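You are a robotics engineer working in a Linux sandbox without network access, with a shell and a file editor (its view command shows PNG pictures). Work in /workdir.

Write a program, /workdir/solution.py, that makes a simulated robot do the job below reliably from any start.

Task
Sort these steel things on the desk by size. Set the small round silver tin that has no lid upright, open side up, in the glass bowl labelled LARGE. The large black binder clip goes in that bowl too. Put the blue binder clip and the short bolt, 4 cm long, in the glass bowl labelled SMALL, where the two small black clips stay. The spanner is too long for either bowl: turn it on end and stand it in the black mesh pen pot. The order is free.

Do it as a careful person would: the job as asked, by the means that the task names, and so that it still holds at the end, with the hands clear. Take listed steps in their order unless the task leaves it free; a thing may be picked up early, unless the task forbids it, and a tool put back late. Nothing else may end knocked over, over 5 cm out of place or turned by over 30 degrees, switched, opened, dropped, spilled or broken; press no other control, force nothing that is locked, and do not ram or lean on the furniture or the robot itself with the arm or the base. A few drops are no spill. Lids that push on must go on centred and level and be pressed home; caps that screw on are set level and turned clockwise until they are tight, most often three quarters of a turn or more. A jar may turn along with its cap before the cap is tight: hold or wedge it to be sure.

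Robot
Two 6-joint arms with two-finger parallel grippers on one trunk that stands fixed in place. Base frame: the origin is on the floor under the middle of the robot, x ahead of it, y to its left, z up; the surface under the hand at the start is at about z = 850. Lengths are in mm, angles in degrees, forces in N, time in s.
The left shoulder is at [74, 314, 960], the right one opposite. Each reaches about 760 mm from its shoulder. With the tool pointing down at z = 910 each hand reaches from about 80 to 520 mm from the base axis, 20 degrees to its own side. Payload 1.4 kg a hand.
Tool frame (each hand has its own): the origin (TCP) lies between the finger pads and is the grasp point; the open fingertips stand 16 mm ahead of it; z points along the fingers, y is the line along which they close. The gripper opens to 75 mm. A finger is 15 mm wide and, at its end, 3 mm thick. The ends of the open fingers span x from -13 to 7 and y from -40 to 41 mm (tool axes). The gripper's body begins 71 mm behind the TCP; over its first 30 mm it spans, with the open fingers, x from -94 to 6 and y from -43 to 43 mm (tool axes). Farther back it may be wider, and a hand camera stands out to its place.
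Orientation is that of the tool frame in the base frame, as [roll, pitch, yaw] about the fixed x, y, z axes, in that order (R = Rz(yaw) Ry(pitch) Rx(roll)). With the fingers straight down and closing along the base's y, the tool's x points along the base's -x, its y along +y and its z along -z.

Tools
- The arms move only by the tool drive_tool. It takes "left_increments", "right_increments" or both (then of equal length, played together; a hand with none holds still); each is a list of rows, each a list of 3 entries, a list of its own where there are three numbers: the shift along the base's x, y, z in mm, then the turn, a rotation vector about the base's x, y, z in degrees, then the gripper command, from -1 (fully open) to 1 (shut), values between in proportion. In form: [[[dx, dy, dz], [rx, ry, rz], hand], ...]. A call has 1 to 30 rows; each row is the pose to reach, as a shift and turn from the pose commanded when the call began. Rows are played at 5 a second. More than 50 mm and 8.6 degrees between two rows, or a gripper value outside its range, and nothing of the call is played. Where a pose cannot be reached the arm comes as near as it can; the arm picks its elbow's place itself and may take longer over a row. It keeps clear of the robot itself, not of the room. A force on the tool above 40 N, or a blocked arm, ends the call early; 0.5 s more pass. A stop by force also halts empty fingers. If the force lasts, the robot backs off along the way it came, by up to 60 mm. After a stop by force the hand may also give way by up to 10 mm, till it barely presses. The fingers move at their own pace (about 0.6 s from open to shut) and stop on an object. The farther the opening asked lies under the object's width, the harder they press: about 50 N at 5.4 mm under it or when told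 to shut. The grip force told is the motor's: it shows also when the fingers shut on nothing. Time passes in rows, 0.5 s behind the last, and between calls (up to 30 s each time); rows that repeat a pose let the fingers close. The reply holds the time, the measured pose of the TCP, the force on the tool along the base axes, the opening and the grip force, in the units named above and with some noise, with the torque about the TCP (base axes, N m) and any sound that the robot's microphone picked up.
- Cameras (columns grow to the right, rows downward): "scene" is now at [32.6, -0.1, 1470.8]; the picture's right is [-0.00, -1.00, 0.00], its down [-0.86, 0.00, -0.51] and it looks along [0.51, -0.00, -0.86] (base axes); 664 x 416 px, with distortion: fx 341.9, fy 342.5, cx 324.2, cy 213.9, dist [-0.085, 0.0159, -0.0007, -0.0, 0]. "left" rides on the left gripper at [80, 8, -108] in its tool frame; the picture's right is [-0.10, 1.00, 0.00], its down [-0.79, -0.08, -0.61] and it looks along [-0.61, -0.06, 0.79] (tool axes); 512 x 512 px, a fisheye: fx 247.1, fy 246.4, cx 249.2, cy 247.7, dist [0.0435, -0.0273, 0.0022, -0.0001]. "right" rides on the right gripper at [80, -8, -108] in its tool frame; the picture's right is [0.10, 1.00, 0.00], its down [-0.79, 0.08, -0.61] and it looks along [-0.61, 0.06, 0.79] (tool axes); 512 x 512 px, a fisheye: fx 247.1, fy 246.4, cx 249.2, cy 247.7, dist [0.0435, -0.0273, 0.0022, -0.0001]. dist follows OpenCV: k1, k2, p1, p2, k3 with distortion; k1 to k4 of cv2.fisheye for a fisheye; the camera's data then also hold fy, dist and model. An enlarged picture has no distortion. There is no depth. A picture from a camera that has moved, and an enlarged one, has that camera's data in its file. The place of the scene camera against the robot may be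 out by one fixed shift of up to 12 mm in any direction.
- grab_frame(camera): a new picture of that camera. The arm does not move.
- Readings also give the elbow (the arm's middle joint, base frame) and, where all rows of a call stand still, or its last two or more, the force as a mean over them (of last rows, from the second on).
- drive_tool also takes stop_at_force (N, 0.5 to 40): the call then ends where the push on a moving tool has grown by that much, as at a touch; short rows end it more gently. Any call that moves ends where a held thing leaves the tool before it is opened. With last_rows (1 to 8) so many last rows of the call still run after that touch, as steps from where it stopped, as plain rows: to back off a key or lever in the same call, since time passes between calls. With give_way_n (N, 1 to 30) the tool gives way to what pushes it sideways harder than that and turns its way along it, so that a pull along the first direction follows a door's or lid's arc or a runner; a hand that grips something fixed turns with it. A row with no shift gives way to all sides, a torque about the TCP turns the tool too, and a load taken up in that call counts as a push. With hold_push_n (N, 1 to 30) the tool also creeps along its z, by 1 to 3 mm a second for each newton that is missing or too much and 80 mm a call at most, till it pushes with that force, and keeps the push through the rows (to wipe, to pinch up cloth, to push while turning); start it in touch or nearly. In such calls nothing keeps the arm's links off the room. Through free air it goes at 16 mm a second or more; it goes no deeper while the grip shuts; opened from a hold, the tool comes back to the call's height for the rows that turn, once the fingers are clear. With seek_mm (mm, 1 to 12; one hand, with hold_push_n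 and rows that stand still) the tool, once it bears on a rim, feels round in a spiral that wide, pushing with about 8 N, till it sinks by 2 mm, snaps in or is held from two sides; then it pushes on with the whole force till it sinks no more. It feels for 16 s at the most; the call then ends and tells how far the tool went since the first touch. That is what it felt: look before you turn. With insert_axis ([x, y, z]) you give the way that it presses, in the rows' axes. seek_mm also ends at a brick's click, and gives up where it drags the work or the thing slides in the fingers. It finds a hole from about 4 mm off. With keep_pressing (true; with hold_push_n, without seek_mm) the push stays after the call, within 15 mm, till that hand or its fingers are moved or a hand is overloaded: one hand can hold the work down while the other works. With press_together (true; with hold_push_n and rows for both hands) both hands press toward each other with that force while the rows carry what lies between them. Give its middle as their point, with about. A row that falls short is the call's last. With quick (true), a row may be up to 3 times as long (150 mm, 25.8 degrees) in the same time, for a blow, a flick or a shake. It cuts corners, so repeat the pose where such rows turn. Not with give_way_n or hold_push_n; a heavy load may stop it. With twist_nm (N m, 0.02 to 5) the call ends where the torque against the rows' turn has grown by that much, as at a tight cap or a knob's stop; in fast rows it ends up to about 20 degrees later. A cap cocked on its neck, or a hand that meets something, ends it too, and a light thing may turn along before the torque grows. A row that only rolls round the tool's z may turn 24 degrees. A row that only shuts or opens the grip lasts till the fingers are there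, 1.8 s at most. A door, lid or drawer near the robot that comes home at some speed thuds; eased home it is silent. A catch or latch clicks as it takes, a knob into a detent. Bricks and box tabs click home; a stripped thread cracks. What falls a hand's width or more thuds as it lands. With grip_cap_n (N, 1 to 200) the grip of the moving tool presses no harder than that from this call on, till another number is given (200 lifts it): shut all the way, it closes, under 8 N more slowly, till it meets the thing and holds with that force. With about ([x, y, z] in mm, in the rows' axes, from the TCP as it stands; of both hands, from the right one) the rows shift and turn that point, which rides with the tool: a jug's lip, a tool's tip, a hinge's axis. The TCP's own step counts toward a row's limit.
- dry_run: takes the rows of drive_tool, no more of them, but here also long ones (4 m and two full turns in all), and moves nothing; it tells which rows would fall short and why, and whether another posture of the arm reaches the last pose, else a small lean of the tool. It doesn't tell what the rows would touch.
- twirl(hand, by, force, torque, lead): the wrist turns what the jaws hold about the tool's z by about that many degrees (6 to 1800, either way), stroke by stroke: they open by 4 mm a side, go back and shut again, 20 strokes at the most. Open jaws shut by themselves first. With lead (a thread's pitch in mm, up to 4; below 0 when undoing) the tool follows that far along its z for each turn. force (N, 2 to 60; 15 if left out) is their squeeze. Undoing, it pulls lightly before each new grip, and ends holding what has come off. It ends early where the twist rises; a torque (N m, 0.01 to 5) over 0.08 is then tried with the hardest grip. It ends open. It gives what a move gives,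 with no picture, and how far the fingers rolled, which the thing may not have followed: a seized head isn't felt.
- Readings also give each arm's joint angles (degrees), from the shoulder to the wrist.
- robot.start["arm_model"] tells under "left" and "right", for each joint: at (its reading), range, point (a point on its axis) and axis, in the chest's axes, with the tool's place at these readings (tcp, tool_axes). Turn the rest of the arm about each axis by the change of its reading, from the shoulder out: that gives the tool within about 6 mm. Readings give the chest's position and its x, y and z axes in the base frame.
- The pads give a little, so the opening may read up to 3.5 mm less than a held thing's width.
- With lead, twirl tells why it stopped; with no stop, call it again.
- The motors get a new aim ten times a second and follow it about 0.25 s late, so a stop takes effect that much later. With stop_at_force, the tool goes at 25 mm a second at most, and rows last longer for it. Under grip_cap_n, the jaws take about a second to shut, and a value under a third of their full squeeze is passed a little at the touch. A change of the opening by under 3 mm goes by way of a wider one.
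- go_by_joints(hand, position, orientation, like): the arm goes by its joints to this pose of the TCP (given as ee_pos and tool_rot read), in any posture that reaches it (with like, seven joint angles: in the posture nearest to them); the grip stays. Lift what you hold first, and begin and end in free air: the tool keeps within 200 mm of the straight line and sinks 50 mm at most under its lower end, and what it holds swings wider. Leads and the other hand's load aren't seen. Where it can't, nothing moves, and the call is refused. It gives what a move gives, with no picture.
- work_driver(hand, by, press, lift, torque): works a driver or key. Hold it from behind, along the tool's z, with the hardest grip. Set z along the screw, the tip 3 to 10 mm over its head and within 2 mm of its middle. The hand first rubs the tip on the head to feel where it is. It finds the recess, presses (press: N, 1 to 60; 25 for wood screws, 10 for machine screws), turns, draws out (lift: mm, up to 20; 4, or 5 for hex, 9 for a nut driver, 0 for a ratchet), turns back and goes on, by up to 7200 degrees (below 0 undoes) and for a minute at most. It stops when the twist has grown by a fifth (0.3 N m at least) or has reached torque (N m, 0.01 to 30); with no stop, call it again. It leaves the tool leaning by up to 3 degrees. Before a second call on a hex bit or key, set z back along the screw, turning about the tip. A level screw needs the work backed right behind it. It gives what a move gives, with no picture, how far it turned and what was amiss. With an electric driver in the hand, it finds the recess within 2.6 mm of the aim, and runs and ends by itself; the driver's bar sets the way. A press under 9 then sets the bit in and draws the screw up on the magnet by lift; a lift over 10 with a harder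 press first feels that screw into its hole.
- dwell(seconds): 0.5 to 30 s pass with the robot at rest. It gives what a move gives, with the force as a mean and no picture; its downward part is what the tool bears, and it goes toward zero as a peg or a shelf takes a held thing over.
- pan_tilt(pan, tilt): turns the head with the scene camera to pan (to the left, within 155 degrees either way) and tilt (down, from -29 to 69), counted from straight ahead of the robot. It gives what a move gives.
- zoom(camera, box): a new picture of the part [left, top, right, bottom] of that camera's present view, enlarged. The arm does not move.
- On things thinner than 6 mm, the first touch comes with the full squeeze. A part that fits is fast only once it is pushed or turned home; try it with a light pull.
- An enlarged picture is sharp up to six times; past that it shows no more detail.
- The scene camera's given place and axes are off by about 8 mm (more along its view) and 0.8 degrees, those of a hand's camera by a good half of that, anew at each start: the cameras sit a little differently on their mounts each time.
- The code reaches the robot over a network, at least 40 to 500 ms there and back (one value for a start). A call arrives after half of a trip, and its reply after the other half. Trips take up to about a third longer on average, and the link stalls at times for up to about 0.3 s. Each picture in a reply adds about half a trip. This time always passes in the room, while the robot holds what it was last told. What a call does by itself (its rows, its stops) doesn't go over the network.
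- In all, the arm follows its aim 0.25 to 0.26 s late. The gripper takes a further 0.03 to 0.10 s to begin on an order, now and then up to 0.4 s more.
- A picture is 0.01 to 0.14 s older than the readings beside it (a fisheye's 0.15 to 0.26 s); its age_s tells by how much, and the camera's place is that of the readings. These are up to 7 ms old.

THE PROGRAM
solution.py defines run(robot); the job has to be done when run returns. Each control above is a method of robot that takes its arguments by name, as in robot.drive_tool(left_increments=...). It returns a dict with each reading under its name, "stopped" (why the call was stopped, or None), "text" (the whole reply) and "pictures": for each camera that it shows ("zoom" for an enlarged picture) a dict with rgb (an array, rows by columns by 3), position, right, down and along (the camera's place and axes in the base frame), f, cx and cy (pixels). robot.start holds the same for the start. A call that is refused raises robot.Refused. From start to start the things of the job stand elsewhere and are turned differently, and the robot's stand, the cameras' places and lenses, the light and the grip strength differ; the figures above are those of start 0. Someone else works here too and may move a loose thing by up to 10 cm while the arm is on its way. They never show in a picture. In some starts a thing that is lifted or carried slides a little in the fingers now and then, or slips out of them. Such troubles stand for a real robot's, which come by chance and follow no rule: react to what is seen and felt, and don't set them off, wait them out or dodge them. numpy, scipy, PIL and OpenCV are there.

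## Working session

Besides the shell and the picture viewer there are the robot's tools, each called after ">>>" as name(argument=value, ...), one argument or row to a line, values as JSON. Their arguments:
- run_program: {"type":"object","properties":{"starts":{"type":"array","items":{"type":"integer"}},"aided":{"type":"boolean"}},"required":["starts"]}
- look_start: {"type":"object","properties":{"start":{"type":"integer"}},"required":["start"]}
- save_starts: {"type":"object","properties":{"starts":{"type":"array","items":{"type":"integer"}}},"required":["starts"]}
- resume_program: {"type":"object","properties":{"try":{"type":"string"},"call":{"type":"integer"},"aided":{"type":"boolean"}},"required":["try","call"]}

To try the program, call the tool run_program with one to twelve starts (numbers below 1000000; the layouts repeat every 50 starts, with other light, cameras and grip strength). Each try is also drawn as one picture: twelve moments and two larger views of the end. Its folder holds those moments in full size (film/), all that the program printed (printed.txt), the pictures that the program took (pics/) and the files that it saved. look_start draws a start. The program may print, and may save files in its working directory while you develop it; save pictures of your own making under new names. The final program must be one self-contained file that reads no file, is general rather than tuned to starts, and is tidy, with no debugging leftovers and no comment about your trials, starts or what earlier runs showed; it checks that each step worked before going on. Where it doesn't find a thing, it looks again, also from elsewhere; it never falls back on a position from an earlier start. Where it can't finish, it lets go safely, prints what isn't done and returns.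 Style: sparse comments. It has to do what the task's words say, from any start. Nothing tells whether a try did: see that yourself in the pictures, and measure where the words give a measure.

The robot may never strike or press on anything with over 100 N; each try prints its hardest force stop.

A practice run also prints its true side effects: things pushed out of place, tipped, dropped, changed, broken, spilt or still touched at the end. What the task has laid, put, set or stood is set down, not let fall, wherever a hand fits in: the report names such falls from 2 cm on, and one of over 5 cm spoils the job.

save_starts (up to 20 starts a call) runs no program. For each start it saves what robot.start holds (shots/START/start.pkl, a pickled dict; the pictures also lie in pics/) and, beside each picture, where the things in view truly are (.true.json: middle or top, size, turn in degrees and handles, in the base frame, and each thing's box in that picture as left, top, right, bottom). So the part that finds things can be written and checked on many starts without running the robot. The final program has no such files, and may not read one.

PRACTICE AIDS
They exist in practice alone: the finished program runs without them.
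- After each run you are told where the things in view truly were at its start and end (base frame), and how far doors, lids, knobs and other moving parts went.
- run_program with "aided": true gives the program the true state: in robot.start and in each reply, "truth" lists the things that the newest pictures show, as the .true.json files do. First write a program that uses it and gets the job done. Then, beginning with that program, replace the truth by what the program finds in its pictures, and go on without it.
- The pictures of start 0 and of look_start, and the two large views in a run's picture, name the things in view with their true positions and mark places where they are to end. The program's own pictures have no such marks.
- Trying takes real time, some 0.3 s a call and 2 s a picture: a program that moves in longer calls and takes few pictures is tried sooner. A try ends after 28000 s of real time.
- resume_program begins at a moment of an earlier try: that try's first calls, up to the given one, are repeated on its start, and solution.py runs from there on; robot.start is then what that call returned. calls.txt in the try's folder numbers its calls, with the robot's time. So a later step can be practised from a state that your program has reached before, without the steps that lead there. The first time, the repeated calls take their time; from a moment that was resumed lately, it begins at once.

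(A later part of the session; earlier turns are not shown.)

View /workdir/v/a1.png

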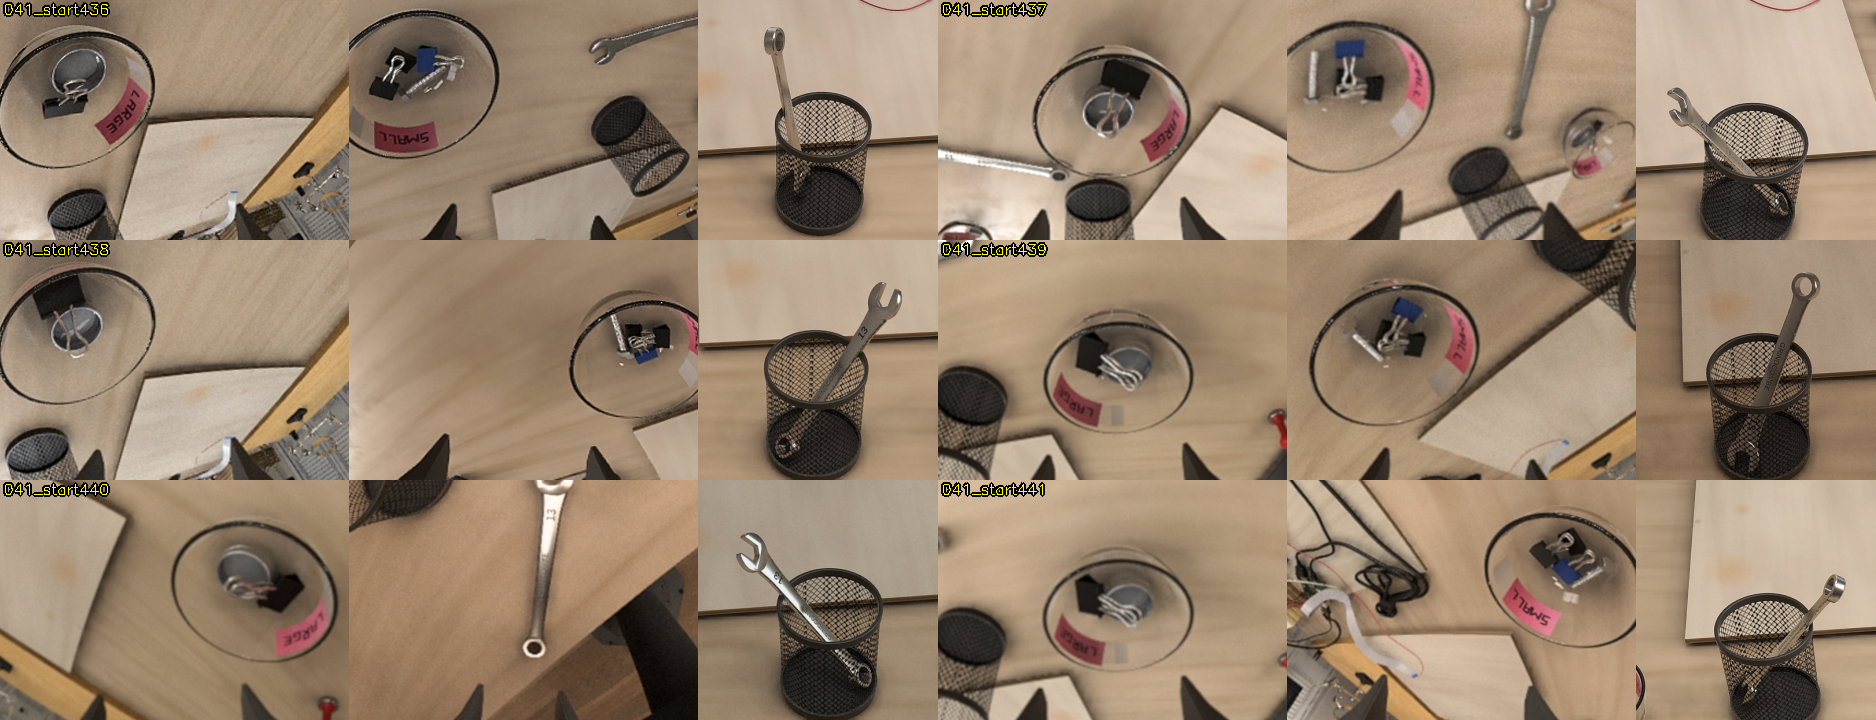

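View /workdir/v/a2.png

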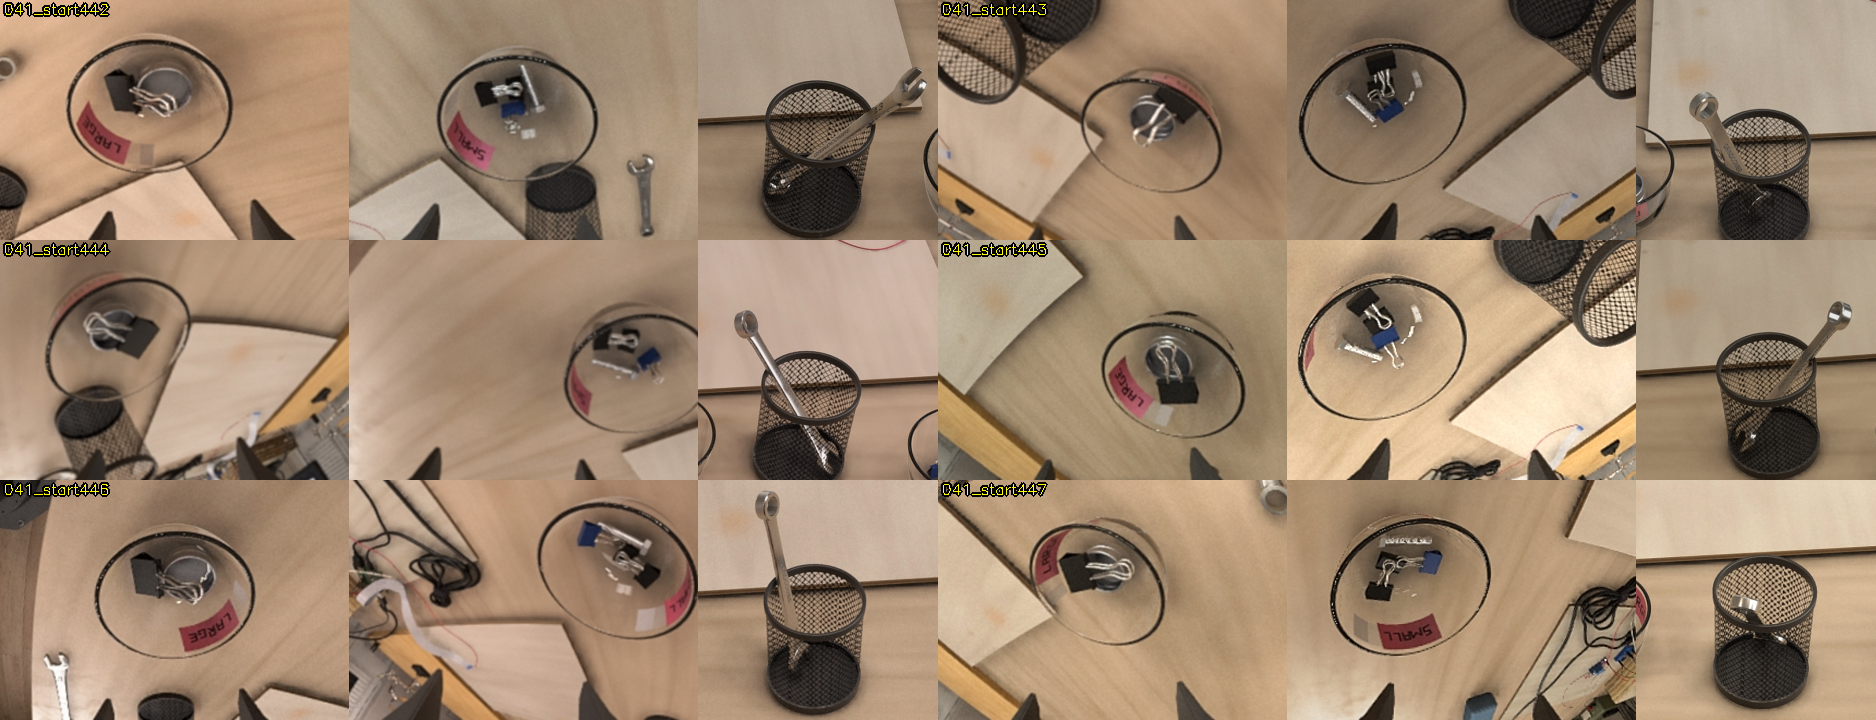

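```bash
cd /workdir; ls runs/041_start440 runs/041_start440/film; cat runs/041_start440/printed.txt | head -30; ls runs/041_start440/pics/*.png | wc -l; for r in 444 445; do echo == $r; cat runs/041_start$r/printed.txt; grep -n -i -E "left the|thud|sound" runs/041_start$r/calls.txt | head; done
```

```text
runs/041_start440:
calls.txt
film
film.png
pics
printed.txt
solution.py

runs/041_start440/film:
00_0s.png
01_25s.png
02_49s.png
03_89s.png
04_119s.png
05_152s.png
06_189s.png
07_243s.png
08_301s.png
09_418s.png
10_517s.png
11_615s.png
Looking again: the rim of a pot is not where it was.
103
== 444
Looking again: the grip on the tin failed.
Looking again: the spanner is no longer in the fingers.
Looking again: the right arm stopped: stopped in row 1 (right hand): the held thing left the tool; the commanded pose is now the measured one.
== 445
Looking again: the rim of a bowl is not where it was.
Looking again: the left arm stopped: stopped in row 8 (left hand): the held thing left the tool; the commanded pose is now the measured one.
Looking again: the left arm stopped: stopped in row 6 (left hand): the held thing left the tool; the commanded pose is now the measured one.
```

View /workdir/runs/041_start440/film.png

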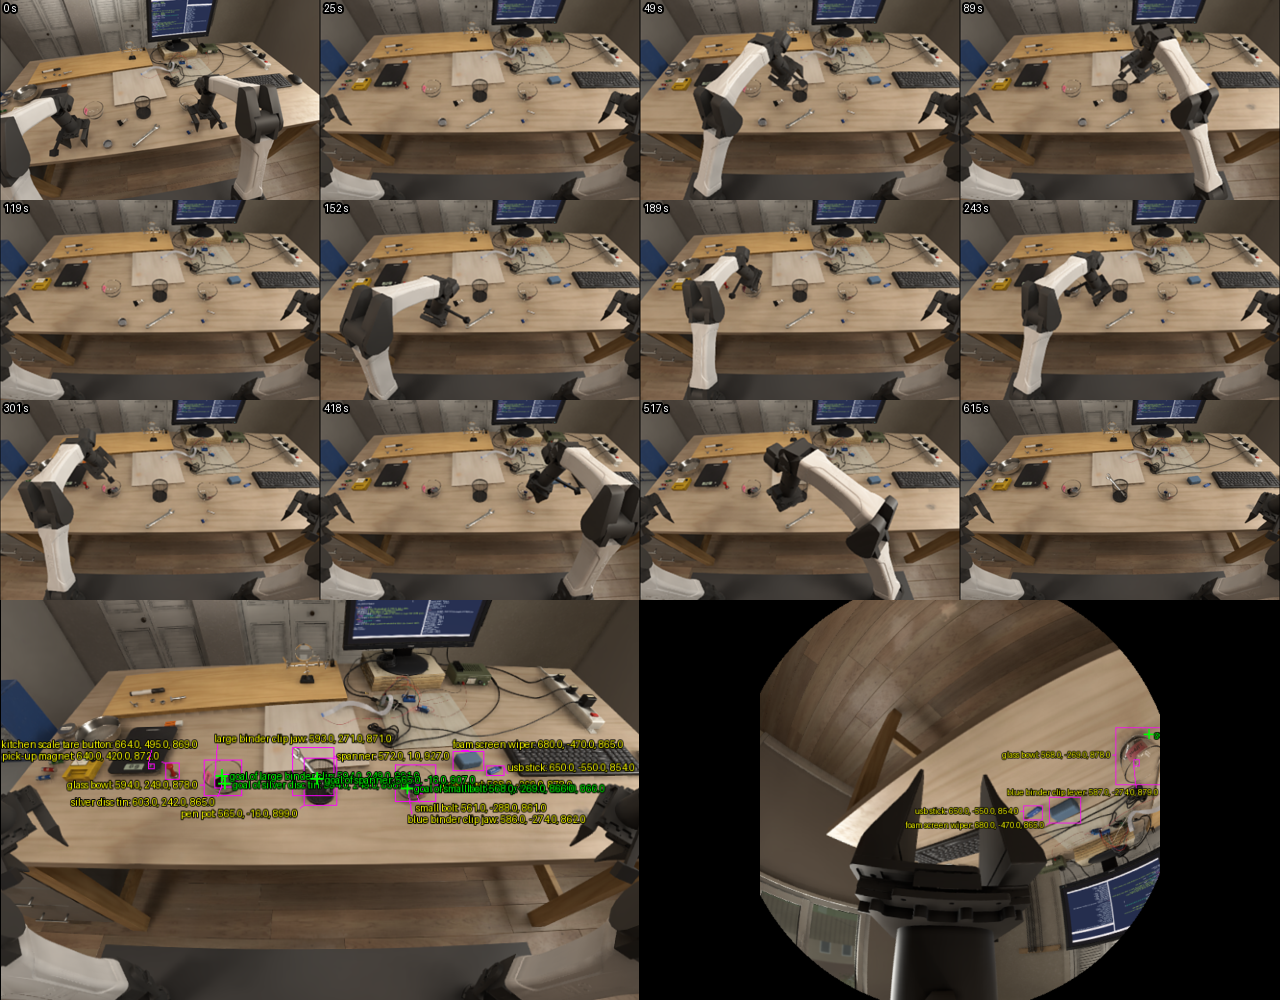

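View /workdir/runs/041_start447/film.png

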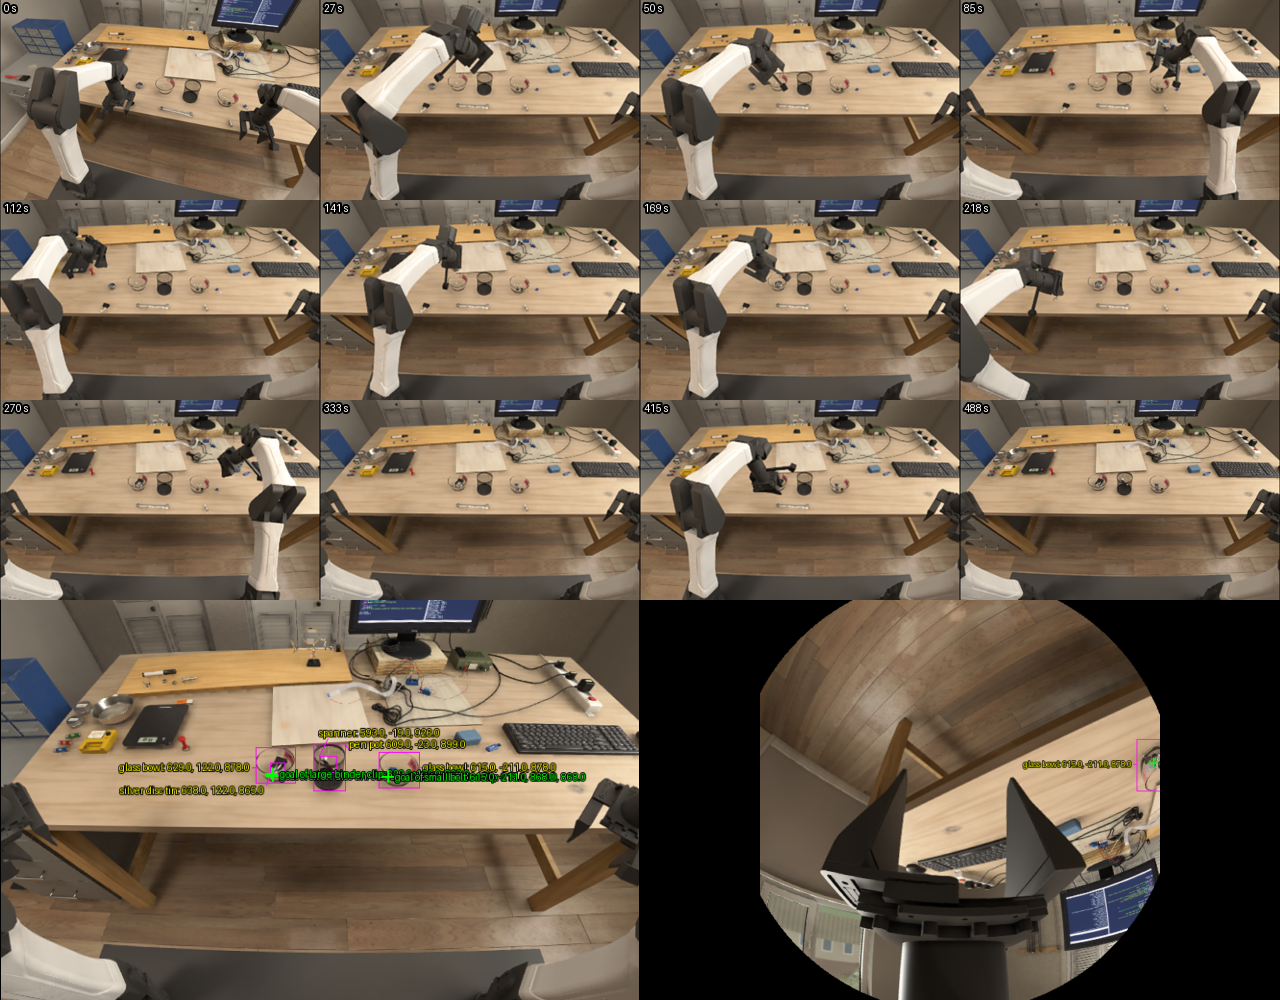

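```bash
cd /workdir; head -5 runs/041_start444/calls.txt | cut -c1-300; wc -l runs/041_start44[45]/calls.txt; grep -n -i "stop" runs/041_start444/calls.txt | cut -c1-200 | head -20; echo; grep -n -i "stop" runs/041_start445/calls.txt | cut -c1-200 | head -20
```

```text
1 2.3 s drive_tool
2 5.1 s drive_tool
3 7.6 s drive_tool
4 10.4 s drive_tool
5 11.7 s pan_tilt
  449 runs/041_start444/calls.txt
  471 runs/041_start445/calls.txt
  920 total
```

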